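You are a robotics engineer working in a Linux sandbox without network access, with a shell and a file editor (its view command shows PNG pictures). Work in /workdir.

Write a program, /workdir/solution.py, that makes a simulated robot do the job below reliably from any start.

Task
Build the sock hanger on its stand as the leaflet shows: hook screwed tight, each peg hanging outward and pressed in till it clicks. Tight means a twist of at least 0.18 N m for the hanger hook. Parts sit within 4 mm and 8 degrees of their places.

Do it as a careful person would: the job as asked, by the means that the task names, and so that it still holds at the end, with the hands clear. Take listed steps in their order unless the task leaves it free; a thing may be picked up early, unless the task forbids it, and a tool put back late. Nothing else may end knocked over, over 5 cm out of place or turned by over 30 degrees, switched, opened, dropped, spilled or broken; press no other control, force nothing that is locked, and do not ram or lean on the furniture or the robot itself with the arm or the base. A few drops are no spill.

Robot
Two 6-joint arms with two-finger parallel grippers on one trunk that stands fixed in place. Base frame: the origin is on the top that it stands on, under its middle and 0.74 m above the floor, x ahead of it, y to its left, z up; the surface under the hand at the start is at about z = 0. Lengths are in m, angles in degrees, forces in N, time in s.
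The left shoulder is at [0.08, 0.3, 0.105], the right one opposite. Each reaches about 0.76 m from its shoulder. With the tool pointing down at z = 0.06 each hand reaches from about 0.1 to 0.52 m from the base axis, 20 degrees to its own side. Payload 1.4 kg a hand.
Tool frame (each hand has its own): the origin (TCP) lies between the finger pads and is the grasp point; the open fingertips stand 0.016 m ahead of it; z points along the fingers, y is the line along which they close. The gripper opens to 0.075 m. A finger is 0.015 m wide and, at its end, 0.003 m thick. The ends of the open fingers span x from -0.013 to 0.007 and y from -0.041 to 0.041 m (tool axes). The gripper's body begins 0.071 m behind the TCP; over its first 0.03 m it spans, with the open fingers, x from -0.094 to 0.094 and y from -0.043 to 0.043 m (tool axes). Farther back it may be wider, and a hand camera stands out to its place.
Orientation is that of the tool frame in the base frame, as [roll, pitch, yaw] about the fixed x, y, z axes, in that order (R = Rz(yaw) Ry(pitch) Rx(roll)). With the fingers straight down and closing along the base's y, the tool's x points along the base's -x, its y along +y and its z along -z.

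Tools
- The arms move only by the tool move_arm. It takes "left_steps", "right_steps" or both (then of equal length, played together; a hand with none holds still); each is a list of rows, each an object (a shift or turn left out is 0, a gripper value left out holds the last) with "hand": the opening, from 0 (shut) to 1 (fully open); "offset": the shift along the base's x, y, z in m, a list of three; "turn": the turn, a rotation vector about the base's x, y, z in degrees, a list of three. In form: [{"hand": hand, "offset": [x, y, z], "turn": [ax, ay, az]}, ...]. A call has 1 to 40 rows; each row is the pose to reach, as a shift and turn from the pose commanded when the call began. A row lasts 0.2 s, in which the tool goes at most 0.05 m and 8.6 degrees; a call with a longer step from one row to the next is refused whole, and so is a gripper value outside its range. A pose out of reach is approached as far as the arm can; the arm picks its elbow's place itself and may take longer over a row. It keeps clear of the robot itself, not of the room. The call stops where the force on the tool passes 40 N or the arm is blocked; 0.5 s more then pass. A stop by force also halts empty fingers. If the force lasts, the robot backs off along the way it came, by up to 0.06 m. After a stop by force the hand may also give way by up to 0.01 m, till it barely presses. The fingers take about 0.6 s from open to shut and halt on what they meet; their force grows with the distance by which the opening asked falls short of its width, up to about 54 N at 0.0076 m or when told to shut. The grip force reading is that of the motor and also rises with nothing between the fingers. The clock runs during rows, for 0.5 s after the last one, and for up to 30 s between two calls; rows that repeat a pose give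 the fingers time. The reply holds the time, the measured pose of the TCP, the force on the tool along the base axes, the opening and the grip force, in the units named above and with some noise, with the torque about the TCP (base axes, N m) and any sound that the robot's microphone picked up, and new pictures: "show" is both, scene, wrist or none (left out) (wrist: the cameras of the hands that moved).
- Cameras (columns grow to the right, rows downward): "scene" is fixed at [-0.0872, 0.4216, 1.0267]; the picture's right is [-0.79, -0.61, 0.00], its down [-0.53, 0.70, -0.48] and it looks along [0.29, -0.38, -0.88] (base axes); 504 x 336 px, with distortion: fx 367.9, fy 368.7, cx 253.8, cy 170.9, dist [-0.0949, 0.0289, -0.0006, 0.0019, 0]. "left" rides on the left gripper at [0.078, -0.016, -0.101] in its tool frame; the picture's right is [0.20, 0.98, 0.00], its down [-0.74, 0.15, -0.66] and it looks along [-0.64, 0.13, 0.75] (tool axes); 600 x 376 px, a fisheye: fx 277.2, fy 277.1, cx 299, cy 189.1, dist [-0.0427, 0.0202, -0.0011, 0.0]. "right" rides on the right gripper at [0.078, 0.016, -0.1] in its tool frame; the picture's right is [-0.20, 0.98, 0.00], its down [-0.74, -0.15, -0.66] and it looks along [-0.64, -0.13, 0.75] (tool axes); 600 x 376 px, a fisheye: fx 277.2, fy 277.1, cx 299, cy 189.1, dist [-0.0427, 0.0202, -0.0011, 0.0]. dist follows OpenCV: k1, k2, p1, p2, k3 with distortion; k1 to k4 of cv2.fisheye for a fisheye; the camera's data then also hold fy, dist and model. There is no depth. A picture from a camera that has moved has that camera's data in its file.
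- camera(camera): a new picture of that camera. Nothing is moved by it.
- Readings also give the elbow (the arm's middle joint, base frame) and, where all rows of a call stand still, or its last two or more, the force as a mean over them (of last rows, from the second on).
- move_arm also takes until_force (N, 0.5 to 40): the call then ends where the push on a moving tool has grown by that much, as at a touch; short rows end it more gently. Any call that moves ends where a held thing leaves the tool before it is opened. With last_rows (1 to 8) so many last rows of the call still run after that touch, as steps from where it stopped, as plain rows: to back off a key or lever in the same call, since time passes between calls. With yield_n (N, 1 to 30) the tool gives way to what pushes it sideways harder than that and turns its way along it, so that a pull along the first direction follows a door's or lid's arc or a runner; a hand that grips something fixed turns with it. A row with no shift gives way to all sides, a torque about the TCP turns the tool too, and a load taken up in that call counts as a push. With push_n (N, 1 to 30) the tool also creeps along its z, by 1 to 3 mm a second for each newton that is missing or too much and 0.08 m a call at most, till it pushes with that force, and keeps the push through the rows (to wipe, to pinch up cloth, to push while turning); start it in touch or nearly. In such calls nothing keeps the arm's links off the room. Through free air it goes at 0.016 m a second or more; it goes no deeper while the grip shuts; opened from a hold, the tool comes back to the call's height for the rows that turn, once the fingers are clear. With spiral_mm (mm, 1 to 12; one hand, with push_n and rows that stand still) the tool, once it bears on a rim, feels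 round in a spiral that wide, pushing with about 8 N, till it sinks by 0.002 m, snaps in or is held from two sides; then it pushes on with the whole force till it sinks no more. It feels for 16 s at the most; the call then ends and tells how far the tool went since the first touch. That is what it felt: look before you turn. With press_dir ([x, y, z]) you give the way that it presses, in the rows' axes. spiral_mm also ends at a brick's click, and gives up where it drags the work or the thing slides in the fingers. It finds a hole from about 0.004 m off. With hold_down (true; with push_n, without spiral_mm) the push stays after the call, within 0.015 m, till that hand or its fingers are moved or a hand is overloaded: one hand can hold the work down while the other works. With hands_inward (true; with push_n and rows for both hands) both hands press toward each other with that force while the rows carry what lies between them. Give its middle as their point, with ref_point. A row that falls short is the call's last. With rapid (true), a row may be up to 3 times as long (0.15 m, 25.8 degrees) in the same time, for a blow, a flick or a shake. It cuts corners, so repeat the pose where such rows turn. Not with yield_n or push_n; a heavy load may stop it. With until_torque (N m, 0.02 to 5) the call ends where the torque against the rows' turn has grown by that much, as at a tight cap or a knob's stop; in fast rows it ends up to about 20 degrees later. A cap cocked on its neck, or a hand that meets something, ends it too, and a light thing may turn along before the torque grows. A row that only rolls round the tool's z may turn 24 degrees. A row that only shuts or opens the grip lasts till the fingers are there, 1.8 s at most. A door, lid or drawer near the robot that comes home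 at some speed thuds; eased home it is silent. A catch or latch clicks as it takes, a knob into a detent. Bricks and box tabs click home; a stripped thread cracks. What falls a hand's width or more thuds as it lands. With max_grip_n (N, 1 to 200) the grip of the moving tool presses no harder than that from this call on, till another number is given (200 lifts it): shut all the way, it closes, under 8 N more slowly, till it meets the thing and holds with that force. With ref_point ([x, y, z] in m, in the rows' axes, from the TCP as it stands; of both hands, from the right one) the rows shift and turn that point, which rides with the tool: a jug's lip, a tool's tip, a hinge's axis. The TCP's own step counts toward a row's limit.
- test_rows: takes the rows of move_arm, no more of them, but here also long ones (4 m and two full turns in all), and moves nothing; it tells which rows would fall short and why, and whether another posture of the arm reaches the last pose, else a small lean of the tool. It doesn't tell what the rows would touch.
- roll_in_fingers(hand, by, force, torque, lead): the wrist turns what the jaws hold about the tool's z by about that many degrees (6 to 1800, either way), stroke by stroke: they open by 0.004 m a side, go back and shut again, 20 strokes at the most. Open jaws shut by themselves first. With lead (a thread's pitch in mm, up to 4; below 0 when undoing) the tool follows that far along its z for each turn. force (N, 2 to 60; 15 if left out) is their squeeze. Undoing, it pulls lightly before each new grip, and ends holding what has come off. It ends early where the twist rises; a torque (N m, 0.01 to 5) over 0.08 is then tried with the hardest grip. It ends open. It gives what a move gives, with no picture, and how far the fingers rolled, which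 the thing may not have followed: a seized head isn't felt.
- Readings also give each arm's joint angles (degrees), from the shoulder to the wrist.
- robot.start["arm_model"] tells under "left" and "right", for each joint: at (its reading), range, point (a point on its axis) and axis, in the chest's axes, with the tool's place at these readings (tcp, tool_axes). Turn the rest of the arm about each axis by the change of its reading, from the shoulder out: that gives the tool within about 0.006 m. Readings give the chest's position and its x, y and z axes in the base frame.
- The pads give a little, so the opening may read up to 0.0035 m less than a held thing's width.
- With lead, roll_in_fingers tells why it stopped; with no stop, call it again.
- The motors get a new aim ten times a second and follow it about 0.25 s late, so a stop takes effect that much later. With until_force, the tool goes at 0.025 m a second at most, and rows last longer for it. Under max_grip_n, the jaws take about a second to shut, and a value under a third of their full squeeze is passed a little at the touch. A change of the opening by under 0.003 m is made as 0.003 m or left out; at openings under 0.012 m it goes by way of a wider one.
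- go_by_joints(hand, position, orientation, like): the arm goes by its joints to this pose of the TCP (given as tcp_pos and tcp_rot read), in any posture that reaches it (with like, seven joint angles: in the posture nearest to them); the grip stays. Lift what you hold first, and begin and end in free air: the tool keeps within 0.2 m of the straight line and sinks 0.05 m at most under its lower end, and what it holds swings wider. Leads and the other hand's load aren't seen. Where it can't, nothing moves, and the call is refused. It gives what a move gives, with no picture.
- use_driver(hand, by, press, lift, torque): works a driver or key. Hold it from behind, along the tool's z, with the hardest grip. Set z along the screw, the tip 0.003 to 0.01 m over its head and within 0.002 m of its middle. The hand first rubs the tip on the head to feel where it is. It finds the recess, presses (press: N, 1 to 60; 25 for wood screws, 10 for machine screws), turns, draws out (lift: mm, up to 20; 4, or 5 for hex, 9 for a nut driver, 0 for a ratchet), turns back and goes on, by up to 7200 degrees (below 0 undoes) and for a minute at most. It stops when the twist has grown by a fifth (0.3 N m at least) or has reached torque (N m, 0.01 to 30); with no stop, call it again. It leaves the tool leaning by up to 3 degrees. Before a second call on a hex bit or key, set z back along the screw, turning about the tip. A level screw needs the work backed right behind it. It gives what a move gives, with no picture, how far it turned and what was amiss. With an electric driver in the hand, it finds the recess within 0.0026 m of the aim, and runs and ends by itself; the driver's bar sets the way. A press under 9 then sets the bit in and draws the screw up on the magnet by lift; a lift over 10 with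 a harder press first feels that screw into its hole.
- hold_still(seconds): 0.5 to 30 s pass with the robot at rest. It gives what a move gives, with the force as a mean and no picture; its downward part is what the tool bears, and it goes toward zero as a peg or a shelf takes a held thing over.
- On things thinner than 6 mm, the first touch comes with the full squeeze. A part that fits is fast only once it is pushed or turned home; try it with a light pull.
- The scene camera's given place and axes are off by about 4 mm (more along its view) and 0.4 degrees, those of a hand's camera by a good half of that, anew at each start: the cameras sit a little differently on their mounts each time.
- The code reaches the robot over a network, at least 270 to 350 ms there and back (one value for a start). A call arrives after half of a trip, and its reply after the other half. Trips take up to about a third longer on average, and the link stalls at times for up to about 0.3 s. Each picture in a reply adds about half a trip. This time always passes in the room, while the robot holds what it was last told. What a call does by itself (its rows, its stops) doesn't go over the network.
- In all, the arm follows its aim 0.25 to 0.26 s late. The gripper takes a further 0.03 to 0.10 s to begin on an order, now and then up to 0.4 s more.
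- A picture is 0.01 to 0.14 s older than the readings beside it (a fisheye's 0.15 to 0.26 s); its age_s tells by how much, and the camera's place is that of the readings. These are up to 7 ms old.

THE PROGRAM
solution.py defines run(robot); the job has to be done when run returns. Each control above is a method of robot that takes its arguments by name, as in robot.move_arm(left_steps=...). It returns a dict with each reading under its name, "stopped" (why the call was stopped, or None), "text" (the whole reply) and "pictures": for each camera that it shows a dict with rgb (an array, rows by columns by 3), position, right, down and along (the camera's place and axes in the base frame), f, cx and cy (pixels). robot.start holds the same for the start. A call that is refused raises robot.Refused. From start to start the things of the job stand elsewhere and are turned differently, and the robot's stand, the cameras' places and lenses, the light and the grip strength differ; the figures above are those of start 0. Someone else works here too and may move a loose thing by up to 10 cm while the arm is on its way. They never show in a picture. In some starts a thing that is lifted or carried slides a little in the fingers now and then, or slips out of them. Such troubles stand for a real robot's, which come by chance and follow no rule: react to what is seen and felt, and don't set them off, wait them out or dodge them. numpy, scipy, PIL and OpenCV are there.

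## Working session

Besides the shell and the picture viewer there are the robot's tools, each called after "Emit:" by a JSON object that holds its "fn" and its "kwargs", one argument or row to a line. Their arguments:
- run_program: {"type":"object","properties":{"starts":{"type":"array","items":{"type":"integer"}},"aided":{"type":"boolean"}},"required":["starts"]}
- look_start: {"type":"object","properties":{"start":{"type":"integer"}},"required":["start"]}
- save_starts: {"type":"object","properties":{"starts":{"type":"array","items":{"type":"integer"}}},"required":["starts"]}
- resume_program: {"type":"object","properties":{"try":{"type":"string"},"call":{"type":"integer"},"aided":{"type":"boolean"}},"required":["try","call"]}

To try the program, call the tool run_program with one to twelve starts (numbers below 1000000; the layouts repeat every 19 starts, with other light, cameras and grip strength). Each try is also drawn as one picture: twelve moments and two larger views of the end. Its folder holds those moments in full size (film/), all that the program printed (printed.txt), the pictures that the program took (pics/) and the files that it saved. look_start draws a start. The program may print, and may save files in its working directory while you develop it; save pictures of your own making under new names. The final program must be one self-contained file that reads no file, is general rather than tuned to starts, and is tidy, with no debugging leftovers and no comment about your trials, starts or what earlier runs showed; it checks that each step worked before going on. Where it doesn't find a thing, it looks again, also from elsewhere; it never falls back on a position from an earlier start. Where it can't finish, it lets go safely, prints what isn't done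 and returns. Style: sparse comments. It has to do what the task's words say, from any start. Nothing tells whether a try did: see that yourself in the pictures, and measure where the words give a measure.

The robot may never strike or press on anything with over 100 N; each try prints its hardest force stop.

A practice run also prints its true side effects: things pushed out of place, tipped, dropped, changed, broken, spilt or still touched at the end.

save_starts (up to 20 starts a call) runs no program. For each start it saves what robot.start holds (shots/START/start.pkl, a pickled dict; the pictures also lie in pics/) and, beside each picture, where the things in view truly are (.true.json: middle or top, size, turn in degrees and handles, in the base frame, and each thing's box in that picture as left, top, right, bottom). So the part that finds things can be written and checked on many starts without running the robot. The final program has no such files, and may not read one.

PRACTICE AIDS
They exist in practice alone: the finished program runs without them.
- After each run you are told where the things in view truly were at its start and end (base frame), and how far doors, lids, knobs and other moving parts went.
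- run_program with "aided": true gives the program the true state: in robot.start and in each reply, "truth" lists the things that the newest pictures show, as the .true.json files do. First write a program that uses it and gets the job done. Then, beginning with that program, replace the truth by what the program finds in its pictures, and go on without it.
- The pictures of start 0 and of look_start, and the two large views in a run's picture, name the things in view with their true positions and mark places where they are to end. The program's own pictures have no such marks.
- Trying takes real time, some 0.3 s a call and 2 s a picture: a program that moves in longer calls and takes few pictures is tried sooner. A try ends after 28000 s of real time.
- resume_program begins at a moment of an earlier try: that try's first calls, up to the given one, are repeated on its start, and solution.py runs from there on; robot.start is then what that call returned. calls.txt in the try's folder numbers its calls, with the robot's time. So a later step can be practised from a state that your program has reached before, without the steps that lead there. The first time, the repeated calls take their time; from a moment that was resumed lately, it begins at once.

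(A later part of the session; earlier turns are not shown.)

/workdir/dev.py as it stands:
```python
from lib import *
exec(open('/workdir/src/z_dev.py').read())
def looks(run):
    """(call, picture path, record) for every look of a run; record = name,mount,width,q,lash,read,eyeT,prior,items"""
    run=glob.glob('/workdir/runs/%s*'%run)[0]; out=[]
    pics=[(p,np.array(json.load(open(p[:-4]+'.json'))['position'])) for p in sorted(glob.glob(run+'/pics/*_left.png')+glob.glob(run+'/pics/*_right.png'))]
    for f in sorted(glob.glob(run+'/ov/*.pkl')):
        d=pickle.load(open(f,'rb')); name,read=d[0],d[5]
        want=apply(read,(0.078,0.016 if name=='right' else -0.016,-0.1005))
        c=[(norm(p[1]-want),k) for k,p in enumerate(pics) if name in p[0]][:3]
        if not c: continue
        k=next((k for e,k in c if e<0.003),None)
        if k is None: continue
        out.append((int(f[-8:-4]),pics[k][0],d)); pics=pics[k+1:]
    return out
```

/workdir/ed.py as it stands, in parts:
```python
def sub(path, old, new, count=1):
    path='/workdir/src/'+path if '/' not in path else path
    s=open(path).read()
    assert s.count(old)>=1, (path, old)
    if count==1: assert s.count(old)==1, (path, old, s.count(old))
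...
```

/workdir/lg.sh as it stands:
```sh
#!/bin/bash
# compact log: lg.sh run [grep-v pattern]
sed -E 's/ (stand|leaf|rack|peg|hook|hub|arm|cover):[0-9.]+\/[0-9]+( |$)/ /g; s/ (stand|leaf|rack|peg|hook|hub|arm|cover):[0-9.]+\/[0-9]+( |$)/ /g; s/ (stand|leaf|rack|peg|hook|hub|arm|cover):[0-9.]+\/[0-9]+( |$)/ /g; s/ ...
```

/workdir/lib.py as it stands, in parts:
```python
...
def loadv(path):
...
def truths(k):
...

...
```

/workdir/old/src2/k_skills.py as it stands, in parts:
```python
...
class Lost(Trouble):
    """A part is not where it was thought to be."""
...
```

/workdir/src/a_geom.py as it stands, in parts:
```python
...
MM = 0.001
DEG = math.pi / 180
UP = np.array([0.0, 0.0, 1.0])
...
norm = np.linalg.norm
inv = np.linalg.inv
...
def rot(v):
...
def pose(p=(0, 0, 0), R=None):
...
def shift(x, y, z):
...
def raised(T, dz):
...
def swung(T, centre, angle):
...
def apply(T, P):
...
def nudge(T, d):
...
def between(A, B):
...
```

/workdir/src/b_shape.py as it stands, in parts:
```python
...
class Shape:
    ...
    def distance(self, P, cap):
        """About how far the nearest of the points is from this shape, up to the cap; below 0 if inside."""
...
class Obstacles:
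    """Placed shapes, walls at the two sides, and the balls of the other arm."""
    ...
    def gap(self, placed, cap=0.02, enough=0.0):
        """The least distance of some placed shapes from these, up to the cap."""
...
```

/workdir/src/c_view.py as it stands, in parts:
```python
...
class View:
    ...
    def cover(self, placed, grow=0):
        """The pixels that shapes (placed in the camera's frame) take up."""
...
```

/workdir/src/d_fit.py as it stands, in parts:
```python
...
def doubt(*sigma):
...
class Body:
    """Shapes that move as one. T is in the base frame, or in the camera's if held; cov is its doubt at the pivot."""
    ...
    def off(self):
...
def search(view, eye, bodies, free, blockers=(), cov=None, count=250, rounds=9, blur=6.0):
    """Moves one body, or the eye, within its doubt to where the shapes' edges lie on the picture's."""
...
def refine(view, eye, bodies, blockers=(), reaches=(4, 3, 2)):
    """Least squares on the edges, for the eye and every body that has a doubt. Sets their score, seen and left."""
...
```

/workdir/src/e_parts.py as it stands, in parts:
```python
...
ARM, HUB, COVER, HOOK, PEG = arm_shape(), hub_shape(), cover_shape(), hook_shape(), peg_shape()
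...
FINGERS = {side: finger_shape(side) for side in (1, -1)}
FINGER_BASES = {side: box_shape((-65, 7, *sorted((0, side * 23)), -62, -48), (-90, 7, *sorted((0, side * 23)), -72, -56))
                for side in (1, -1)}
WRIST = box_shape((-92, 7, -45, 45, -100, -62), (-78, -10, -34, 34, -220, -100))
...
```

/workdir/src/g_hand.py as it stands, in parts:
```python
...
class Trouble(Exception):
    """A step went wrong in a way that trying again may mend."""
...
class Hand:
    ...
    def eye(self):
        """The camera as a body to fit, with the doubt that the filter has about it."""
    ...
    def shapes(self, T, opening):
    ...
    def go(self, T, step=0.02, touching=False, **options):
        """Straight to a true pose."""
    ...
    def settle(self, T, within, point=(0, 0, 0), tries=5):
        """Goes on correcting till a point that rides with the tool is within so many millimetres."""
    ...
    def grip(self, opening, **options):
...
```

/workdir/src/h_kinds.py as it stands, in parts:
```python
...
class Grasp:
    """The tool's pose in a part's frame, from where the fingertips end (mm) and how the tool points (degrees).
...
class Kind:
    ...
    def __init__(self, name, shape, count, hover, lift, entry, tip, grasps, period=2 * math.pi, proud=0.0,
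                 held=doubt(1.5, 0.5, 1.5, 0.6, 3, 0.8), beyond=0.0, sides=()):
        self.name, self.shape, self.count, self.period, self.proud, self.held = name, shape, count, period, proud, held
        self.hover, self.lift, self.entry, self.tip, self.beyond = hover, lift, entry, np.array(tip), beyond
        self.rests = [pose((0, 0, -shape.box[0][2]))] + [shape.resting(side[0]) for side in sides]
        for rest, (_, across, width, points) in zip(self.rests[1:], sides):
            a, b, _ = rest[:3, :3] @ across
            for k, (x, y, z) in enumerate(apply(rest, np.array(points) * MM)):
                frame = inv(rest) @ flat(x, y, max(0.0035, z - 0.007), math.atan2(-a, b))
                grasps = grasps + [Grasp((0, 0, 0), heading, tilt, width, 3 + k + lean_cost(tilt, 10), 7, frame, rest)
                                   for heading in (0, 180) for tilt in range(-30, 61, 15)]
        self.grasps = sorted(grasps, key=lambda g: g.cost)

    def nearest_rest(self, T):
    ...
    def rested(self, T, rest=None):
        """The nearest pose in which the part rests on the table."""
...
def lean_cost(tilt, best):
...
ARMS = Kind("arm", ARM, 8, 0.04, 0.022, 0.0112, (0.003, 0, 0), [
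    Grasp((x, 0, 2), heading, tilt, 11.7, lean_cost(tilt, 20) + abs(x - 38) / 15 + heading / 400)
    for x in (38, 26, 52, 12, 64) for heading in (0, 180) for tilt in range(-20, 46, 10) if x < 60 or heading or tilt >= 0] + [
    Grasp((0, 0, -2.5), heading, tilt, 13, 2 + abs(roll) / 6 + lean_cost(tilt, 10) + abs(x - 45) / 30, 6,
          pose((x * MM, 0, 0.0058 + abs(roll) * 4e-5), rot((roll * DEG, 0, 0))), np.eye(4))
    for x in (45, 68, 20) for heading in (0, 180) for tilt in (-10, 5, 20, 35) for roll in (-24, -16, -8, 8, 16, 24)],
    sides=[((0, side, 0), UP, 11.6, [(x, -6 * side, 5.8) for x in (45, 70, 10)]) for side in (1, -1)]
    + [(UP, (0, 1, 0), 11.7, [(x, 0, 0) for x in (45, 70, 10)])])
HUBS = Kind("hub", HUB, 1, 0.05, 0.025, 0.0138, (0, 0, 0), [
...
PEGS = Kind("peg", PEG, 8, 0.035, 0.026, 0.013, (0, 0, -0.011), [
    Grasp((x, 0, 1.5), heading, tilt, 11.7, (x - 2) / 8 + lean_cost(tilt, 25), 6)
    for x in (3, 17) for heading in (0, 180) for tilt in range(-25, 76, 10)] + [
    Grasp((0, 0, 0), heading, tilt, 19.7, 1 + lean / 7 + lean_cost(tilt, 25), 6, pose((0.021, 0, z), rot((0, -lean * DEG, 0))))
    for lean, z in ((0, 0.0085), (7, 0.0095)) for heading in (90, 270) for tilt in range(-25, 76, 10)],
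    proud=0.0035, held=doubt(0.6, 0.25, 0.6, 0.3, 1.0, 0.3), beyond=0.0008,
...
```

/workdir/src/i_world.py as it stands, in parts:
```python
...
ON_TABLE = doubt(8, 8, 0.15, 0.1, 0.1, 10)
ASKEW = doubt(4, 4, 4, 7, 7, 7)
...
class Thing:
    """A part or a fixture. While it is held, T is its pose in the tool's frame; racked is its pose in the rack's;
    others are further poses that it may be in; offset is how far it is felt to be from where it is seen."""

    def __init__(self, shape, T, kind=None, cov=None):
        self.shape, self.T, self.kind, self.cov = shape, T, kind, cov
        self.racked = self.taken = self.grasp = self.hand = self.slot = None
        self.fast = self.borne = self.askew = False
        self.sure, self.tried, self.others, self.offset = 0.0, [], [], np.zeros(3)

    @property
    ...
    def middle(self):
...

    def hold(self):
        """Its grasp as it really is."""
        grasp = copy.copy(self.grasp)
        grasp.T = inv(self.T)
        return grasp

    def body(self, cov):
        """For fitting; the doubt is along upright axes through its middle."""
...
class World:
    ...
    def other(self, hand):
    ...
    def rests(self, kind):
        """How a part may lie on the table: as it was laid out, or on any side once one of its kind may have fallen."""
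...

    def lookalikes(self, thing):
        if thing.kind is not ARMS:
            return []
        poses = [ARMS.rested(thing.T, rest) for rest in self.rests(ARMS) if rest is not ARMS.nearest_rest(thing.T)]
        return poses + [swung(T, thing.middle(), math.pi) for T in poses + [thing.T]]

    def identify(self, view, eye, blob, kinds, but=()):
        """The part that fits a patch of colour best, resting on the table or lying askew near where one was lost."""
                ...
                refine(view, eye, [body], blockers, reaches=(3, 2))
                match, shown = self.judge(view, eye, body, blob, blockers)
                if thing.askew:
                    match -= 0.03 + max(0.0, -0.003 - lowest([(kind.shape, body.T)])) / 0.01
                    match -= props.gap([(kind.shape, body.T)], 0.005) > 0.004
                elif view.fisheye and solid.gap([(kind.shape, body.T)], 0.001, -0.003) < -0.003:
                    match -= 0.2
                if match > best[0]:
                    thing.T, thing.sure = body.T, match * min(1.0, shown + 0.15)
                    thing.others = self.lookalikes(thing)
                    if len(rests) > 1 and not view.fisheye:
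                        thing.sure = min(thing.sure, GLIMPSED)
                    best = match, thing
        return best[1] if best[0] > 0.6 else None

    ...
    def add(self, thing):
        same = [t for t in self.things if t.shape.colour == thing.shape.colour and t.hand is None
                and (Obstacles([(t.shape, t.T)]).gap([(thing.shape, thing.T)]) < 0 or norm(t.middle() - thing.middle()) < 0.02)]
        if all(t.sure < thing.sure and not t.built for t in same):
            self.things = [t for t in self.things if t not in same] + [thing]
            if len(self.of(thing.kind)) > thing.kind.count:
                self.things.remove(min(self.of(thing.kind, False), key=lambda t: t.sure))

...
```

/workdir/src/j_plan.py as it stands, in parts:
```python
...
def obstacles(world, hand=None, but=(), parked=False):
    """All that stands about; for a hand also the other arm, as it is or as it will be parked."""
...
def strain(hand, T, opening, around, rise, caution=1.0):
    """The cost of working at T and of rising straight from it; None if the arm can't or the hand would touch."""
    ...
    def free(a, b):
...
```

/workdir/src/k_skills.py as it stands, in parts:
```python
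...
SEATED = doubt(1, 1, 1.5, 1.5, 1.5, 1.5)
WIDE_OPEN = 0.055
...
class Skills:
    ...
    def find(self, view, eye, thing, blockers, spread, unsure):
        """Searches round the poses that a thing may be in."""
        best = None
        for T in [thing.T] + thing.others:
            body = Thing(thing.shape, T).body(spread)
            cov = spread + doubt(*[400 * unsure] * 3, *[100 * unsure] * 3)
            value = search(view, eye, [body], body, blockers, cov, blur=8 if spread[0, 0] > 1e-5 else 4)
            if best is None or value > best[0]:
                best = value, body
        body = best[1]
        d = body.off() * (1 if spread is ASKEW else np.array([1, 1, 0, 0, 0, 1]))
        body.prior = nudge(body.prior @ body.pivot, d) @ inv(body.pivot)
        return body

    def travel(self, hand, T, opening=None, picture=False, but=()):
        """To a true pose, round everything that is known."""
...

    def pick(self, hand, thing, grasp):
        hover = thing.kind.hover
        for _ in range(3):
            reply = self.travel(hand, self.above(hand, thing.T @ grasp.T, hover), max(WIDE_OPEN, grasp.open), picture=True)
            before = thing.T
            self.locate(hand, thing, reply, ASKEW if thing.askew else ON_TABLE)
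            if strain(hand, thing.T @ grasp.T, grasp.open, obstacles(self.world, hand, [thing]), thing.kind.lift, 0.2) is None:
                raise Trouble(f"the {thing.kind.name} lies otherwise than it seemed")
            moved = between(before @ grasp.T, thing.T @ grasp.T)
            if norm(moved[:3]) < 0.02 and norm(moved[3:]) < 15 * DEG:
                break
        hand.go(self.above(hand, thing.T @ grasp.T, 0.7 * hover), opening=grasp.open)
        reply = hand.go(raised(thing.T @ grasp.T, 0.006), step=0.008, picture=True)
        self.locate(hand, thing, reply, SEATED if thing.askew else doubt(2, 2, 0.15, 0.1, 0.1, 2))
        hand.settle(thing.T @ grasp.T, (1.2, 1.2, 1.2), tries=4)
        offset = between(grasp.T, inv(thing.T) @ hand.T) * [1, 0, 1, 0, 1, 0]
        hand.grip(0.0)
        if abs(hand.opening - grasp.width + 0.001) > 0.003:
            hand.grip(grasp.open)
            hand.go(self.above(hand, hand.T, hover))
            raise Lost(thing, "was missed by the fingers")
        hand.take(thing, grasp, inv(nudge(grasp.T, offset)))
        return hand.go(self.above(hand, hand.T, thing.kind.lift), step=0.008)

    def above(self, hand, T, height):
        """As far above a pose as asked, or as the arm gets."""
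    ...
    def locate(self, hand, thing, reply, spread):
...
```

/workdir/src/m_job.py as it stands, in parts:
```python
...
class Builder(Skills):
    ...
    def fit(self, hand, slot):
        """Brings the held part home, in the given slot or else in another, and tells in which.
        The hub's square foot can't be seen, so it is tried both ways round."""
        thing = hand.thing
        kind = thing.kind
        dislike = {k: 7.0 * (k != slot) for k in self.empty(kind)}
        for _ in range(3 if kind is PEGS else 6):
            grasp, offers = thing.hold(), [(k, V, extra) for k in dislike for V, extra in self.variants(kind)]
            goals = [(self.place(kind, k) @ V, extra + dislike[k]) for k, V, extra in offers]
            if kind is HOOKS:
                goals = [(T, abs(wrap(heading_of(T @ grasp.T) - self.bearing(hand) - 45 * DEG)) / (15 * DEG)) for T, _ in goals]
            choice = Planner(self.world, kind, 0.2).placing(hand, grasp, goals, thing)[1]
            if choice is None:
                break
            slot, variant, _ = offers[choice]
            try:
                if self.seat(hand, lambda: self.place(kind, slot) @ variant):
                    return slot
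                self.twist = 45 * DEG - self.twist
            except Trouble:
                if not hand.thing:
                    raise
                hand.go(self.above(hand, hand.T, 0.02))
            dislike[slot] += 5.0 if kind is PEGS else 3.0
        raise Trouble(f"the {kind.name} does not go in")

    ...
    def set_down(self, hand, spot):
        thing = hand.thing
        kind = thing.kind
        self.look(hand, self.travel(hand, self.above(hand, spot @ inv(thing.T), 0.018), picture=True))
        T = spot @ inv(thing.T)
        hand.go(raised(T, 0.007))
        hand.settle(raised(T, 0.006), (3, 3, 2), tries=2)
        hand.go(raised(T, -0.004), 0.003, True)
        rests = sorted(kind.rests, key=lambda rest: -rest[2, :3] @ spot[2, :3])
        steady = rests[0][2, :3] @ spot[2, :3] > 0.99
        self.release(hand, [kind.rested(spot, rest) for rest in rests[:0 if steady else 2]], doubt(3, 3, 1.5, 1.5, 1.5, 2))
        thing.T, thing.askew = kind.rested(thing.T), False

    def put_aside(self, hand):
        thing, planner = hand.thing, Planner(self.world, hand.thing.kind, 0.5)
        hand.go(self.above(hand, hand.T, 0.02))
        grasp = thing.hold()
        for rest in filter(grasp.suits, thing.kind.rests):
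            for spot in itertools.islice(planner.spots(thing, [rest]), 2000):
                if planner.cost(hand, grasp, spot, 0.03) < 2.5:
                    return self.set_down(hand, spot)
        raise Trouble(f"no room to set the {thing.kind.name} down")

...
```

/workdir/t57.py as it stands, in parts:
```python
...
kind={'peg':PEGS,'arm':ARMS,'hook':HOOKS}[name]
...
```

```bash
cd /workdir && cat > t60.py <<'EOF'
from dev import *
import types
def hypotheses(view,eyeT,T,others):
    out=[]
    for rest in ARMS.rests:
        th=Thing(ARM,ARMS.rested(T,rest),ARMS); eye=Body([],eyeT,doubt(1,1,1,.3,.3,.3))
        b=th.body(ON_TABLE)
        v=search(view,eye,[b],b,others,doubt(4,4,1,1,1,3),blur=5)
        b.prior=nudge(b.prior@b.pivot,b.off()*[1,1,0,0,0,1])@inv(b.pivot)
        refine(view,eye,[b],others)
        out.append((v,b.score,b.seen,b.T))
    return out
if __name__=='__main__':
  for run in sys.argv[1:]:
    for call,path,(name,mount,width,q,lash,read,eyeT,prior,items) in looks(run):
        f=[it for it in items if it[0]=='arm' and not it[2] and not it[5] and it[1][2,3]<0.03 and it[4]>60]
        if not f: continue
        view=loadv(path)
        own=[(shapes[side], shift(0, side * width / 2, 0)) for shapes in (FINGERS, FINGER_BASES) for side in (1, -1)]+[(WRIST,np.eye(4))]
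        view.free[view.cover([(s, inv(mount) @ L) for s, L in own], 3)] = 0
        h=hypotheses(view,eyeT,f[0][1],[])
        print(run,call,'d %.0f'%(1000*norm(apply(f[0][1],ARM.middle)-eyeT[:3,3])),' '.join('%.2f/%.2f/%d'%x[:3] for x in h),'best',np.argmax([x[0] for x in h]),np.argmax([x[1] for x in h]),flush=True)
EOF
python3 t60.py 027_start107 > o1.txt & python3 t60.py 027_start111 026_start66 > o2.txt; wait; cat o1.txt o2.txt
```

```text
027_start107 48 d 175 0.76/0.78/255 0.67/0.66/253 0.72/0.68/249 0.76/0.76/255 best 0 0
027_start107 50 d 152 0.73/0.82/224 0.69/0.67/254 0.67/0.66/206 0.72/0.78/222 best 0 0
027_start107 62 d 165 0.77/0.76/231 0.68/0.61/229 0.61/0.57/241 0.75/0.73/240 best 0 0
027_start107 64 d 139 0.72/0.81/230 0.64/0.67/227 0.56/0.58/241 0.69/0.76/239 best 0 0
027_start107 71 d 170 0.76/0.76/231 0.68/0.59/229 0.60/0.57/241 0.75/0.73/240 best 0 0
027_start107 72 d 170 0.86/0.87/215 0.85/0.82/208 0.73/0.74/211 0.86/0.86/223 best 0 0
027_start107 74 d 141 0.73/0.71/228 0.68/0.61/220 0.59/0.60/231 0.71/0.70/235 best 0 0
027_start107 86 d 173 0.83/0.87/220 0.80/0.78/215 0.70/0.68/224 0.82/0.85/228 best 0 0
027_start107 88 d 141 0.72/0.70/229 0.68/0.59/221 0.60/0.59/231 0.70/0.68/235 best 0 0
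027_start107 102 d 165 0.78/0.76/232 0.72/0.61/229 0.64/0.60/241 0.79/0.73/240 best 3 0
027_start107 104 d 140 0.71/0.83/230 0.62/0.63/228 0.55/0.58/241 0.69/0.77/239 best 0 0
027_start107 144 d 164 0.66/0.64/232 0.61/0.49/229 0.53/0.47/241 0.66/0.61/240 best 0 0
027_start107 146 d 133 0.70/0.71/183 0.58/0.52/180 0.48/0.36/186 0.67/0.65/192 best 0 0
027_start107 183 d 158 0.79/0.79/216 0.74/0.70/210 0.64/0.58/222 0.80/0.77/224 best 3 0
027_start107 185 d 127 0.75/0.71/175 0.73/0.57/168 0.58/0.51/182 0.75/0.67/180 best 0 0
027_start107 255 d 145 0.61/0.52/224 0.74/0.70/216 0.52/0.46/227 0.64/0.57/230 best 1 1
027_start107 258 d 168 0.76/0.76/231 0.73/0.62/229 0.61/0.59/241 0.74/0.73/240 best 0 0
027_start107 260 d 140 0.68/0.85/230 0.58/0.69/227 0.52/0.62/241 0.66/0.79/239 best 0 0
027_start107 274 d 163 0.77/0.75/232 0.70/0.58/229 0.58/0.46/241 0.77/0.73/240 best 0 0
027_start107 276 d 140 0.72/0.85/230 0.63/0.68/228 0.53/0.60/241 0.70/0.80/239 best 0 0
027_start107 289 d 163 0.76/0.74/232 0.70/0.58/229 0.62/0.57/241 0.75/0.71/240 best 0 0
027_start107 291 d 140 0.68/0.79/230 0.58/0.66/228 0.52/0.59/241 0.66/0.75/239 best 0 0
027_start107 300 d 163 0.61/0.53/246 0.77/0.68/241 0.61/0.49/237 0.63/0.53/243 best 1 1
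027_start107 302 d 134 0.61/0.56/240 0.74/0.67/247 0.59/0.60/212 0.61/0.56/231 best 1 1
027_start107 374 d 148 0.63/0.53/241 0.74/0.67/237 0.61/0.47/233 0.63/0.52/236 best 1 1
027_start107 375 d 171 0.60/0.55/255 0.76/0.73/253 0.64/0.55/249 0.61/0.55/255 best 1 1
027_start107 377 d 152 0.65/0.67/223 0.71/0.74/253 0.66/0.69/205 0.64/0.65/222 best 1 1
027_start107 450 d 164 0.64/0.62/241 0.74/0.71/254 0.62/0.50/251 0.64/0.63/240 best 1 1
027_start107 451 d 173 0.60/0.55/255 0.76/0.74/253 0.62/0.56/249 0.62/0.55/255 best 1 1
027_start107 453 d 151 0.62/0.65/223 0.70/0.77/253 0.68/0.71/204 0.64/0.71/221 best 1 1
027_start107 525 d 165 0.69/0.63/225 0.76/0.74/254 0.71/0.66/205 0.69/0.65/222 best 1 1
027_start107 526 d 179 0.64/0.55/255 0.77/0.74/254 0.65/0.57/250 0.64/0.57/255 best 1 1
027_start107 528 d 162 0.62/0.71/207 0.66/0.78/200 0.66/0.71/194 0.62/0.68/215 best 2 1
027_start107 593 d 176 0.67/0.66/231 0.76/0.76/255 0.66/0.69/210 0.68/0.65/231 best 1 1
027_start107 594 d 166 0.64/0.55/255 0.78/0.76/253 0.61/0.56/249 0.64/0.53/255 best 1 1
027_start107 596 d 139 0.63/0.68/224 0.70/0.71/254 0.66/0.69/206 0.64/0.68/223 best 1 1
027_start107 662 d 153 0.63/0.64/227 0.71/0.73/253 0.66/0.67/207 0.62/0.63/226 best 1 1
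027_start107 663 d 182 0.64/0.59/255 0.80/0.79/254 0.64/0.50/250 0.65/0.59/255 best 1 1
027_start107 665 d 161 0.60/0.61/222 0.66/0.76/227 0.68/0.68/202 0.63/0.70/221 best 2 1
027_start107 726 d 172 0.67/0.67/224 0.74/0.73/254 0.69/0.70/204 0.67/0.67/223 best 1 1
027_start107 727 d 164 0.63/0.55/255 0.76/0.74/253 0.61/0.57/249 0.63/0.60/255 best 1 1
027_start107 729 d 140 0.57/0.60/241 0.69/0.69/253 0.56/0.46/250 0.58/0.57/250 best 1 1
027_start107 791 d 152 0.60/0.58/243 0.70/0.70/253 0.61/0.61/220 0.60/0.58/239 best 1 1
027_start107 792 d 156 0.63/0.52/241 0.77/0.71/235 0.61/0.53/231 0.63/0.52/242 best 1 1
027_start107 794 d 130 0.56/0.55/254 0.70/0.69/251 0.55/0.45/249 0.55/0.55/254 best 1 1
027_start107 863 d 144 0.59/0.55/255 0.69/0.69/253 0.60/0.50/249 0.56/0.54/254 best 1 1
027_start111 49 d 152 0.77/0.84/216 0.61/0.58/224 0.72/0.71/207 0.76/0.80/227 best 0 0
027_start111 51 d 136 0.69/0.66/210 0.53/0.41/204 0.55/0.47/193 0.60/0.58/202 best 0 0
027_start111 69 d 175 0.78/0.79/255 0.72/0.67/252 0.74/0.71/249 0.78/0.77/255 best 0 0
027_start111 71 d 151 0.72/0.79/254 0.65/0.63/251 0.67/0.66/249 0.68/0.74/253 best 0 0
027_start111 86 d 168 0.82/0.79/255 0.75/0.70/254 0.75/0.68/250 0.81/0.79/255 best 0 0
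027_start111 88 d 151 0.76/0.82/254 0.71/0.69/251 0.72/0.70/249 0.73/0.79/252 best 0 0
027_start111 98 d 168 0.80/0.82/255 0.73/0.73/254 0.73/0.72/251 0.78/0.83/255 best 0 3
027_start111 100 d 150 0.74/0.82/254 0.67/0.66/251 0.70/0.68/249 0.73/0.77/254 best 0 0
027_start111 112 d 168 0.81/0.84/255 0.78/0.73/254 0.79/0.74/250 0.80/0.83/255 best 0 0
027_start111 114 d 151 0.74/0.79/254 0.73/0.68/251 0.73/0.70/249 0.71/0.74/251 best 0 0
027_start111 127 d 161 0.85/0.91/232 0.80/0.81/229 0.68/0.68/241 0.84/0.88/240 best 0 0
027_start111 129 d 137 0.67/0.77/230 0.60/0.58/227 0.49/0.54/241 0.66/0.71/239 best 0 0
027_start111 141 d 162 0.83/0.91/232 0.79/0.81/228 0.68/0.69/241 0.83/0.90/238 best 0 0
027_start111 143 d 139 0.73/0.75/230 0.64/0.59/228 0.56/0.54/241 0.72/0.70/239 best 0 0
027_start111 156 d 162 0.83/0.92/232 0.79/0.82/229 0.67/0.70/241 0.83/0.90/240 best 3 0
027_start111 158 d 138 0.67/0.80/230 0.56/0.63/227 0.49/0.54/241 0.66/0.74/239 best 0 0
027_start111 166 d 184 0.84/0.94/215 0.69/0.72/241 0.81/0.85/205 0.85/0.95/224 best 3 3
027_start111 167 d 158 0.93/0.94/183 0.90/0.90/171 0.88/0.89/174 0.91/0.91/183 best 0 0
027_start111 169 d 126 0.84/0.75/182 0.85/0.70/175 0.85/0.71/178 0.83/0.68/187 best 2 0
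027_start111 180 d 150 0.86/0.77/194 0.80/0.68/182 0.84/0.69/185 0.81/0.70/188 best 0 0
027_start111 183 d 169 0.78/0.80/255 0.70/0.69/250 0.72/0.66/253 0.77/0.76/254 best 0 0
027_start111 185 d 150 0.68/0.83/225 0.61/0.70/204 0.64/0.72/250 0.65/0.78/222 best 0 0
026_start66 57 d 174 0.81/0.81/255 0.75/0.70/253 0.75/0.73/249 0.81/0.80/255 best 0 0
026_start66 59 d 147 0.73/0.75/224 0.67/0.64/254 0.69/0.62/206 0.72/0.75/223 best 0 0
026_start66 70 d 168 0.77/0.77/255 0.71/0.66/253 0.75/0.68/249 0.79/0.77/255 best 3 0
026_start66 72 d 148 0.73/0.75/255 0.68/0.62/254 0.67/0.62/251 0.70/0.72/252 best 0 0
026_start66 84 d 168 0.80/0.80/255 0.74/0.69/253 0.76/0.73/249 0.80/0.79/255 best 0 0
026_start66 86 d 148 0.73/0.81/255 0.69/0.68/254 0.67/0.67/251 0.72/0.78/252 best 0 0
026_start66 99 d 162 0.77/0.77/231 0.72/0.62/229 0.55/0.57/241 0.76/0.72/240 best 0 0
026_start66 101 d 136 0.63/0.72/230 0.54/0.55/227 0.45/0.50/241 0.62/0.69/239 best 0 0
026_start66 114 d 165 0.78/0.79/232 0.75/0.67/229 0.65/0.61/241 0.79/0.76/240 best 3 0
026_start66 116 d 136 0.65/0.77/230 0.57/0.61/228 0.49/0.54/241 0.64/0.70/239 best 0 0
026_start66 129 d 162 0.77/0.75/232 0.70/0.61/229 0.59/0.55/241 0.76/0.72/240 best 0 0
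026_start66 131 d 134 0.59/0.73/230 0.49/0.56/228 0.40/0.50/241 0.59/0.67/239 best 3 0
026_start66 147 d 184 0.79/0.78/255 0.74/0.69/251 0.75/0.66/255 0.77/0.74/255 best 0 0
026_start66 149 d 164 0.71/0.79/245 0.64/0.69/249 0.64/0.63/240 0.68/0.73/247 best 0 0
026_start66 161 d 179 0.77/0.81/252 0.72/0.73/242 0.71/0.67/254 0.74/0.77/247 best 0 0
026_start66 162 d 170 0.78/0.78/255 0.73/0.67/253 0.72/0.68/249 0.77/0.75/255 best 0 0
026_start66 164 d 148 0.75/0.79/255 0.70/0.65/254 0.71/0.67/251 0.73/0.74/254 best 0 0
026_start66 176 d 157 0.81/0.91/222 0.70/0.74/218 0.73/0.74/221 0.74/0.77/220 best 0 0
026_start66 178 d 135 0.84/0.91/205 0.74/0.74/201 0.72/0.75/204 0.72/0.74/203 best 0 0
026_start66 190 d 156 0.70/0.94/184 0.64/0.80/192 0.64/0.82/193 0.66/0.79/193 best 0 0
026_start66 193 d 149 0.67/0.74/225 0.58/0.55/232 0.63/0.60/213 0.65/0.65/236 best 0 0
026_start66 195 d 134 0.48/0.55/213 0.34/0.37/218 0.36/0.32/206 0.43/0.47/206 best 0 0
```

```bash
cd /workdir && cp -r src old/src10 && cat t57.py && cat > _e.py <<'EOF'
from ed import sub
sub('h_kinds.py','''    Grasp((0, 0, -2.5), heading, tilt, 13, 2 + abs(roll) / 6 + lean_cost(tilt, 10) + abs(x - 45) / 30, 6,
          pose((x * MM, 0, 0.0058 + abs(roll) * 4e-5), rot((roll * DEG, 0, 0))), np.eye(4))
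    for x in (45, 68, 20) for heading in (0, 180) for tilt in (-10, 5, 20, 35) for roll in (-24, -16, -8, 8, 16, 24)],
    sides=[((0, side, 0), UP, 11.6, [(x, -6 * side, 5.8) for x in (45, 70, 10)]) for side in (1, -1)]
    + [(UP, (0, 1, 0), 11.7, [(x, 0, 0) for x in (45, 70, 10)])])''',
'''    Grasp((0, 0, abs(roll) / 25 - 2.8), heading, tilt, 12.5, 2 + abs(roll) / 6 + lean_cost(tilt, 10) + abs(x - 45) / 30, 6,
          pose((x * MM, 0, 0.0058), rot(((side + roll) * DEG, 0, 0))), pose(R=rot((-side * DEG, 0, 0))))
    for side in range(0, 360, 90) for x in (45, 68, 20) for heading in (0, 180) for tilt in range(-25, 51, 15)
    for roll in range(-24, 25, 8)], sides=[(down, UP, 0, []) for down in ((0, 1, 0), (0, -1, 0), UP)])''')
sub('h_kinds.py','''apply(rest, np.array(points) * MM)''','''apply(rest, np.reshape(points, (-1, 3)) * MM)''')
sub('i_world.py','''    others are further poses that it may be in; offset is how far it is felt to be from where it is seen."""''',
'''    others are further poses that it may be in; an upset one may lie on any side;
    offset is how far it is felt to be from where it is seen."""''')
sub('i_world.py','self.fast = self.borne = self.askew = False','self.fast = self.borne = self.askew = self.upset = False')
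sub('i_world.py','''    def hold(self):''','''    def lookalikes(self):
        """An arm looks much the same on each of its sides, and end for end."""
        if self.kind is not ARMS or self.askew:
            return []
        poses = [ARMS.rested(self.T, rest) for rest in ARMS.rests if self.upset and rest is not ARMS.nearest_rest(self.T)]
        return poses + [swung(T, self.middle(), math.pi) for T in poses + [self.T]]

    def coincides(self, other):
        within = min(a.shape.distance(apply(inv(a.T), b.middle())[None], 0.01) for a, b in ((self, other), (other, self)))
        return within < 0.004 or norm(self.middle() - other.middle()) < 0.02

    def hold(self):''')
sub('i_world.py','''    def lookalikes(self, thing):
        if thing.kind is not ARMS:
            return []
        poses = [ARMS.rested(thing.T, rest) for rest in self.rests(ARMS) if rest is not ARMS.nearest_rest(thing.T)]
        return poses + [swung(T, thing.middle(), math.pi) for T in poses + [thing.T]]

''','')
sub('i_world.py','''                    thing.T, thing.sure = body.T, match * min(1.0, shown + 0.15)
                    thing.others = self.lookalikes(thing)
                    if len(rests) > 1 and not view.fisheye:''','''                    thing.T, thing.sure, thing.upset = body.T, match * min(1.0, shown + 0.15), len(rests) > 1
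                    if thing.upset and not view.fisheye:''')
sub('i_world.py','''        same = [t for t in self.things if t.shape.colour == thing.shape.colour and t.hand is None
                and (Obstacles([(t.shape, t.T)]).gap([(thing.shape, thing.T)]) < 0 or norm(t.middle() - thing.middle()) < 0.02)]
        if all(t.sure < thing.sure and not t.built for t in same):
''','''        same = [t for t in self.things if t.shape.colour == thing.shape.colour and t.hand is None and t.coincides(thing)]
        if all(t.sure < thing.sure and not t.built for t in same):
            thing.upset = thing.upset and all(t.upset or norm(between(t.T, thing.T)[3:]) > 10 * DEG for t in same)
''')
sub('k_skills.py','''        best = None
        for T in [thing.T] + thing.others:
            body = Thing(thing.shape, T).body(spread)
            cov = spread + doubt(*[400 * unsure] * 3, *[100 * unsure] * 3)
            value = search(view, eye, [body], body, blockers, cov, blur=8 if spread[0, 0] > 1e-5 else 4)
            if best is None or value > best[0]:
                best = value, body
        body = best[1]
        d = body.off() * (1 if spread is ASKEW else np.array([1, 1, 0, 0, 0, 1]))
        body.prior = nudge(body.prior @ body.pivot, d) @ inv(body.pivot)
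        return body
''','''        found, cov = [], spread + doubt(*[400 * unsure] * 3, *[100 * unsure] * 3)
        for T in [thing.T] + thing.others + thing.lookalikes():
            body = Thing(thing.shape, T).body(spread)
            search(view, eye, [body], body, blockers, cov, blur=8 if spread[0, 0] > 1e-5 else 4)
            d = body.off() * (1 if spread is ASKEW else np.array([1, 1, 0, 0, 0, 1]))
            body.prior = nudge(body.prior @ body.pivot, d) @ inv(body.pivot)
            trial = copy.copy(body)
            refine(view, Body([], eye.T, doubt(1, 1, 1, 0.3, 0.3, 0.3)), [trial], blockers)
            found.append((trial.score - 0.012 * len(found[:1]) - 3 / (trial.seen + 1), body))
        return max(found, key=lambda f: f[0])[1]
''')
sub('k_skills.py','''    def pick(self, hand, thing, grasp):
        hover = thing.kind.hover
        for _ in range(3):
            reply = self.travel(hand, self.above(hand, thing.T @ grasp.T, hover), max(WIDE_OPEN, grasp.open), picture=True)
            before = thing.T
            self.locate(hand, thing, reply, ASKEW if thing.askew else ON_TABLE)
            if strain(hand, thing.T @ grasp.T, grasp.open, obstacles(self.world, hand, [thing]), thing.kind.lift, 0.2) is None:
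                raise Trouble(f"the {thing.kind.name} lies otherwise than it seemed")
            moved = between(before @ grasp.T, thing.T @ grasp.T)
            if norm(moved[:3]) < 0.02 and norm(moved[3:]) < 15 * DEG:
                break
        hand.go(self.above(hand, thing.T @ grasp.T, 0.7 * hover), opening=grasp.open)
        reply = hand.go(raised(thing.T @ grasp.T, 0.006), step=0.008, picture=True)
        self.locate(hand, thing, reply, SEATED if thing.askew else doubt(2, 2, 0.15, 0.1, 0.1, 2))
        hand.settle(thing.T @ grasp.T, (1.2, 1.2, 1.2), tries=4)
        offset = between(grasp.T, inv(thing.T) @ hand.T) * [1, 0, 1, 0, 1, 0]
        hand.grip(0.0)
        if abs(hand.opening - grasp.width + 0.001) > 0.003:
            hand.grip(grasp.open)
            hand.go(self.above(hand, hand.T, hover))
            raise Lost(thing, "was missed by the fingers")
        hand.take''','''    def unmoved(self, hand, thing, grasp, reply, spread):
        """Looks at a part that is to be taken. Tells whether it is about where it was thought to be."""
        before = thing.T
        self.locate(hand, thing, reply, spread)
        moved = between(before @ grasp.T, thing.T @ grasp.T)
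        return norm(moved[:3]) < 0.02 and norm(moved[3:]) < 15 * DEG

    def pick(self, hand, thing, grasp):
        hover, otherwise = thing.kind.hover, Trouble(f"the {thing.kind.name} lies otherwise than it seemed")
        for _ in range(3):
            reply = self.travel(hand, self.above(hand, thing.T @ grasp.T, hover), max(WIDE_OPEN, grasp.open), picture=True)
            there = self.unmoved(hand, thing, grasp, reply, ASKEW if thing.askew else ON_TABLE)
            if strain(hand, thing.T @ grasp.T, grasp.open, obstacles(self.world, hand, [thing]), thing.kind.lift, 0.2) is None:
                raise otherwise
            if there:
                break
        hand.go(self.above(hand, thing.T @ grasp.T, 0.7 * hover), opening=grasp.open)
        try:
            reply = hand.go(raised(thing.T @ grasp.T, 0.006), step=0.008, picture=True)
            if not self.unmoved(hand, thing, grasp, reply, SEATED if thing.askew else doubt(2, 2, 0.15, 0.1, 0.1, 2)):
                raise otherwise
            hand.settle(thing.T @ grasp.T, (1.2, 1.2, 1.2), tries=4)
            offset = between(grasp.T, inv(thing.T) @ hand.T) * [1, 0, 1, 0, 1, 0]
            hand.grip(0.0)
            if abs(hand.opening - grasp.width + 0.001) > 0.003:
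                hand.grip(grasp.open)
                raise Lost(thing, "was missed by the fingers")
        except Trouble:
            hand.go(self.above(hand, hand.T, hover))
            raise
        hand.take''')
sub('m_job.py','for _ in range(3 if kind is PEGS else 6):','for _ in range(3 if kind.count > 1 else 6):')
sub('m_job.py','''        thing.T, thing.askew = kind.rested(thing.T), False
''','''        thing.T, thing.askew, thing.upset = kind.rested(thing.T), False, thing.upset or not steady
''')
sub('m_job.py','''        grasp = thing.hold()
        for rest in filter''','''        grasp, thing.upset = thing.hold(), True
        for rest in filter''')
EOF
python3 _e.py && python3 undef.py; cat mock.py
```

```text
# fallen parts: can they be brought home?
from mock import *
rng=np.random.default_rng(int(sys.argv[1])); name=sys.argv[2]
kind={'peg':PEGS,'arm':ARMS,'hook':HOOKS}[name]
for trial in range(int(sys.argv[3])):
    k=int(rng.integers(19)); upto=KINDS[:KINDS.index(kind)+1]
    job,m=fresh(k,upto); w=job.world
    t=w.of(kind)[int(rng.integers(kind.count))]; slot=t.slot; t.slot=None
    rests=[r for r in kind.rests if r[2,2]<0.9]; r=int(rng.integers(len(rests))); rest=rests[r]
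    while True:
        s=rng.random(); p=s*w.stand.T[:2,3]+(1-s)*(w.rack.middle()[:2] if kind is not ARMS else w.stand.T[:2,3]+[-.1,.25])+rng.normal(size=2)*0.06
        T=flat(*p,0,rng.random()*6.28)@rest
        if obstacles(w,but=[t]).gap([(kind.shape,T)],0.01)>0.002: break
    t.T=T; t0=time.time(); n=0
    try:
        while job.empty(kind) and n<5: n+=1; job.step(kind)
        res='ok' if not job.empty(kind) else 'LOOP'
    except Trouble as e: res='TROUBLE %s'%e
    print('RESULT',name,'layout',k,'rest',r,'slot',slot,'at',mm(t.middle()-w.stand.T[:3,3]) if res!='ok' else '','moves',n,res,round(time.time()-t0))
undefined set()
unknown attrs set()
unused {'truth', 'CK', 'state'}
# kinematic stand-in for the robot, to catch Python errors and planning dead ends
from sim import *
exec(open('/workdir/src/z_dev.py').read()); Skills.look=_look
_save=save; save=lambda *a:None
exec(open('/workdir/exp/e6.py').read())
class Mock:
    class Refused(Exception): pass
    def __init__(s,k):
        s.start=shot(k); s.job=None; s.state=dict(s.start); s.cmd={}; s.turned=0; s.rows=0; s.calls=0; s.floor={}
    def camera(s,camera): return s.state
    def move_arm(s,show=None,until_torque=None,until_force=None,**kw):
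        (key,rows),=kw.items(); name=key[:-6]; hand=s.job.hands[name=='right']; assert 0<len(rows)<=40
        T0=s.cmd.get(name,hand.sent); prev=T0; st=dict(s.state); st['stopped']=None; st['text']='time'; s.rows+=len(rows)+2.5; s.calls+=1
        if until_torque and s.turned>=5: rows=rows[:2]; st['stopped']='torque'
        for r in rows:
            T=pose(T0[:3,3]+r['offset'],rot(np.array(r['turn'])*DEG)@T0[:3,:3]); d=between(prev,T)
            if norm(d[:3])>0.05 or norm(d[3:])>8.6*DEG: raise s.Refused('step %s'%six(d))
            prev=T
        s.cmd[name]=T; F=0
        if BEAR[0] is not None:
            F=s.load=s.load+4; T=hand.reach(BEAR[0])[0]
            if F>19: st['text']='heard: snap'
        else: s.load=-4
        if hand.thing and SEAT[0] is not None:
            P=T@hand.thing.T; G=SEAT[0](); low=G[2,3]+hand.thing.kind.proud*.8
            if P[2,3]<low and norm((P-G)[:2,3])<.006: T=raised(T,low-P[2,3])
        q=hand.chain.solve(T); assert q is not None
        if hand.chain.room(q)<0: log('OUT OF RANGE',name,np.round(q/DEG))
        J=np.array(st[name+'_joint angles'],float); J[hand.chain.use]=q/DEG; st[name+'_joint angles']=J
        st[name+'_tcp_pos']=T[:3,3]; st[name+'_tcp_rot']=Rotation.from_matrix(T[:3,:3]).as_euler('xyz',degrees=True); st[name+'_force']=[0,0,F]
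        if 'hand' in rows[-1]: st[name+'_grip_width']=max(rows[-1]['hand']*STROKE,WIDTH[0])
        s.turned+=until_torque is not None
        st[name+'_torque']=[0,0,0.5 if s.turned>5 and s.job.filled[HOOKS,0].fast==False else 0]
        s.state=st; return st
WIDTH=[0]; SEAT=[None]
wrap_method(Builder,'seat',before=lambda s,h,p: SEAT.__setitem__(0,p))
_pick=Skills.pick
def pick(s,hand,thing,grasp): WIDTH[0]=grasp.width-0.001; _pick(s,hand,thing,grasp)
Skills.pick=pick
wrap_method(Hand,'let_go',lambda s,r: WIDTH.__setitem__(0,0))
def look(s,hand,reply=None,focus=None,spread=None):
    if not focus: return {}
    if focus.kind is HOOKS and focus.built and s.robot.r.turned>5: focus.T[2,3]=s.place(HOOKS,0)[2,3]
    b=focus.body(SEATED); b.score,b.seen=1,100
    return {focus:b}
Skills.look=look
def fresh(k,upto=None):
    j0=setup(k,upto); m=Mock(k); job=Job(Proxy(m)); m.job=job; w=job.world
    w.__dict__.update({a:b for a,b in j0.world.__dict__.items() if a!='hands'})
    for t in w.things: t.sure=1; t.cov=SEATED
    for h in job.hands: job.park(h)
    job.ready=True
    return job,m
if __name__=='__main__':
  for k in map(int,sys.argv[1:]):
    job,m=fresh(k); t0=time.time(); job.make_room()
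    _skew=Fastener.skew
    job.skew=lambda: (_skew(job),2*DEG)[1]
    job.work(); job.leave(); print('RESULT',k,[t[0] for t in job.to_do()],m.calls,'calls',m.rows*0.2,'s',round(time.time()-t0))
```

```bash
cd /workdir; (timeout 280 python3 t57.py 1 arm 16 > o1.txt 2>&1 &) ; timeout 280 python3 mock.py 12 16 3 > o2.txt 2>&1; sleep 20; grep -hE "RESULT|Setback|Error|OUT OF" o1.txt o2.txt | head -40
```

```text
RESULT arm layout 8 rest 2 slot 4 at  moves 4 ok 3
RESULT arm layout 18 rest 2 slot 2 at  moves 3 ok 2
RESULT arm layout 15 rest 2 slot 4 at  moves 3 ok 3
RESULT arm layout 6 rest 0 slot 0 at  moves 2 ok 2
RESULT arm layout 8 rest 0 slot 4 at  moves 2 ok 2
RESULT arm layout 2 rest 0 slot 3 at  moves 2 ok 2
RESULT arm layout 14 rest 0 slot 6 at  moves 3 ok 5
RESULT arm layout 11 rest 2 slot 7 at  moves 3 ok 1
RESULT arm layout 16 rest 1 slot 1 at [-94.9  68.5   7.5] moves 1 TROUBLE no way to get the next arm to its place 2
RESULT arm layout 15 rest 0 slot 3 at  moves 3 ok 3
RESULT arm layout 8 rest 0 slot 7 at  moves 3 ok 4
RESULT arm layout 12 rest 0 slot 6 at [ 66.9 102.9   7.5] moves 1 TROUBLE no way to get the next arm to its place 1
RESULT arm layout 12 rest 1 slot 2 at  moves 2 ok 1
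RESULT arm layout 8 rest 1 slot 4 at [  2.4 102.1   7.5] moves 1 TROUBLE no way to get the next arm to its place 2
RESULT arm layout 1 rest 0 slot 1 at  moves 2 ok 1
RESULT arm layout 4 rest 0 slot 6 at  moves 3 ok 6
RESULT 12 [] 405 calls 731.9000000000001 s 54
RESULT 16 [] 435 calls 776.3000000000001 s 66
RESULT 3 [] 424 calls 769.6 s 58
```

```bash
cd /workdir && for r in 023_start47 020_start32 026_start56; do echo == $r; ./lg.sh $r | grep -E "Setback|PLAN|LOSE|ADD" | grep -B2 -A4 -E "arm is not where|lies otherwise" | head -20; done; sed -n 75,128p src/e_parts.py; ls runs/026_start56
```

```text
== 023_start47
[115] PLAN arm [409.5 401.6 7.3] left [38, 0, 2]/180/20 slot 7 
[130] PLAN arm [233.9 189.4 7.5] left [12, 0, 2]/180/40 slot 2 RELAY [268. 145.7 0. ] yaw -160.0 tilt 0.0
Setback: the arm lies otherwise than it seemed.
[131] PLAN arm [233.5 189.3 7.5] left [0, 0, -2]/0/20 slot 2 RELAY [212.9 239.7 0. ] yaw -120.0 tilt 0.0
[146] PLAN arm [191.7 198.2 7.2] right [38, 0, 2]/180/20 slot 2 
[163] PLAN arm [159.6 316.8 7.2] left [0, 0, -2]/180/-10 slot 6 RELAY [217. 224.9 0. ] yaw 80.0 tilt 0.0
Setback: the arm is not where it was.
[165] LOSE arm [159.6 362.6 -0.1] yaw -90.0 tilt 0.1
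[166] ADD arm [220.8 418.9 -0.4] yaw -76.3 tilt 0.1 sure 0.70 
[166] PLAN arm [231.6 374.4 6.9] left [38, 0, 2]/0/20 slot 6 
[184] PLAN cover [ 426.7 -425. 8.9] right [0, 0, 6]/0/25 slot 0 
== 020_start32
[64] PLAN arm [195.8 361. 7.1] left [38, 0, 2]/180/0 slot 3 
[79] PLAN arm [339.1 495. 7.2] left [38, 0, 2]/180/10 slot 7 
Setback: the arm is not where it was.
[81] LOSE arm [400.8 445.4 -0.3] yaw 95.1 tilt 0.2
[82] ADD arm [384.4 456.9 0.6] yaw -119.6 tilt 0.1 sure 0.41 
[82] PLAN arm [361.7 417.1 7.9] left [38, 0, 2]/180/0 slot 7 
[99] PLAN arm [397.9 489.1 7.2] left [38, 0, 2]/180/0 slot 0 
== 026_start56
[120] PLAN arm [304.9 378.5 7.4] left [38, 0, 2]/180/20 slot 7 
[138] PLAN arm [560. 371.4 7. ] left [52, 0, 2]/180/20 slot 1 
Setback: the arm lies otherwise than it seemed.
[139] PLAN arm [560.9 371.7 7. ] left [64, 0, 2]/180/10 slot 1 
[158] PLAN arm [167.8 207.4 7.3] right [38, 0, 2]/180/30 slot 2 
[173] PLAN arm [168.7 356.8 7.4] left [12, 0, 2]/180/-20 slot 6 RELAY [217. 224.9 0. ] yaw 80.0 tilt 0.0
[187] PLAN arm [224.9 268.5 7.2] right [38, 0, 2]/0/30 slot 6 
        s.prism(rect(30, 82, -8.9, 8.9), 68.2, 79.5, T=flat(0, 0, 0, k * 90 * DEG))
    return s.done()


def rack_shape():
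    """Origin under the pin of the first peg, x as the pegs face."""
    s = Shape(None, 3.0)
    s.prism(rect(4.7, 109.1, -17, 250), 0, 7.7)
    for x in (0, 72):
        s.prism(rect(x + 7.1, x + 34.9, -14.7, 165.1), 7.7, 27.1)
    return s.done()


def leaflet_shape():
    """Origin in the middle of its lower edge, x toward its back."""
    s, lean, front = Shape(None, 8.0), pose(R=rot((0, math.atan(LEAFLET_SLOPE), 0))), (-1, 0, 0)
    s.prism(rect(0, 1, -211, 211), 0, 300, T=lean)
    for y in (-102, 0, 102):
        s.edge((0, y, 15), (0, y, 260), front, front, T=lean, count=16)
    s.edge((0, -195, 140), (0, 195, 140), front, front, T=lean, count=24)
    s.prism([[1, 0], [200, 0], [141, 264]], -211, 211, T=SIDEWAYS, edges="")
    return s.done()


def finger_shape(side):
    """In the tool's axes, with the gripping face at y = 0."""
    s = Shape(None, 1.5)
    s.loft([[(near, side * back, z), (near, side * thick, z), (far, side * thin, z), (far, 0, z)]
            for z, near, far, back, thick, thin in
            ((14.8, 7, -5, 0, 2.7, 2.7), (-12.75, 7, -26.6, 0.66, 7.3, 2.7), (-50, 7, -45, 3.1, 22.8, 7.3))])
    return s.done()


def box_shape(*boxes):
    s = Shape(None, 4.0)
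    for x0, x1, y0, y1, z0, z1 in boxes:
        s.prism(rect(x0, x1, y0, y1), z0, z1)
    return s.done()


ARM, HUB, COVER, HOOK, PEG = arm_shape(), hub_shape(), cover_shape(), hook_shape(), peg_shape()
STAND, RACK, LEAFLET = stand_shape(), rack_shape(), leaflet_shape()
PEGS_IN_RACK = [shift(0.072 * row, 0.05 * k, 0.0602) for row in range(2) for k in range(4)]
HOOK_ON_RACK = shift(0.057, 0.230, 0.008)
FINGERS = {side: finger_shape(side) for side in (1, -1)}
FINGER_BASES = {side: box_shape((-65, 7, *sorted((0, side * 23)), -62, -48), (-90, 7, *sorted((0, side * 23)), -72, -56))
                for side in (1, -1)}
WRIST = box_shape((-92, 7, -45, 45, -100, -62), (-78, -10, -34, 34, -220, -100))
CAMERA = box_shape((-15, 15, -15, 15, -26, 2))
CAMERA_ROD = box_shape((-15, 85, -22, 22, -128, -108))
LINK = box_shape((-40, 300, -38, 38, -38, 38))
ROOM = box_shape((-30, 30, -30, 30, 0, 140))
POST = box_shape((-50, 50, -50, 50, 0, 150), (-40, 40, -105, 105, 0, 8))
MAST = box_shape((-45, 45, -45, 45, 0, 60), (-35, 35, -35, 35, 60, 600))
calls.txt
ck_0000.pkl
ck_0026.pkl
ck_0056.pkl
ck_0208.pkl
ck_0225.pkl
ck_0240.pkl
ck_0313.pkl
ck_0589.pkl
film
film.png
ov
pics
printed.txt
solution.py
```

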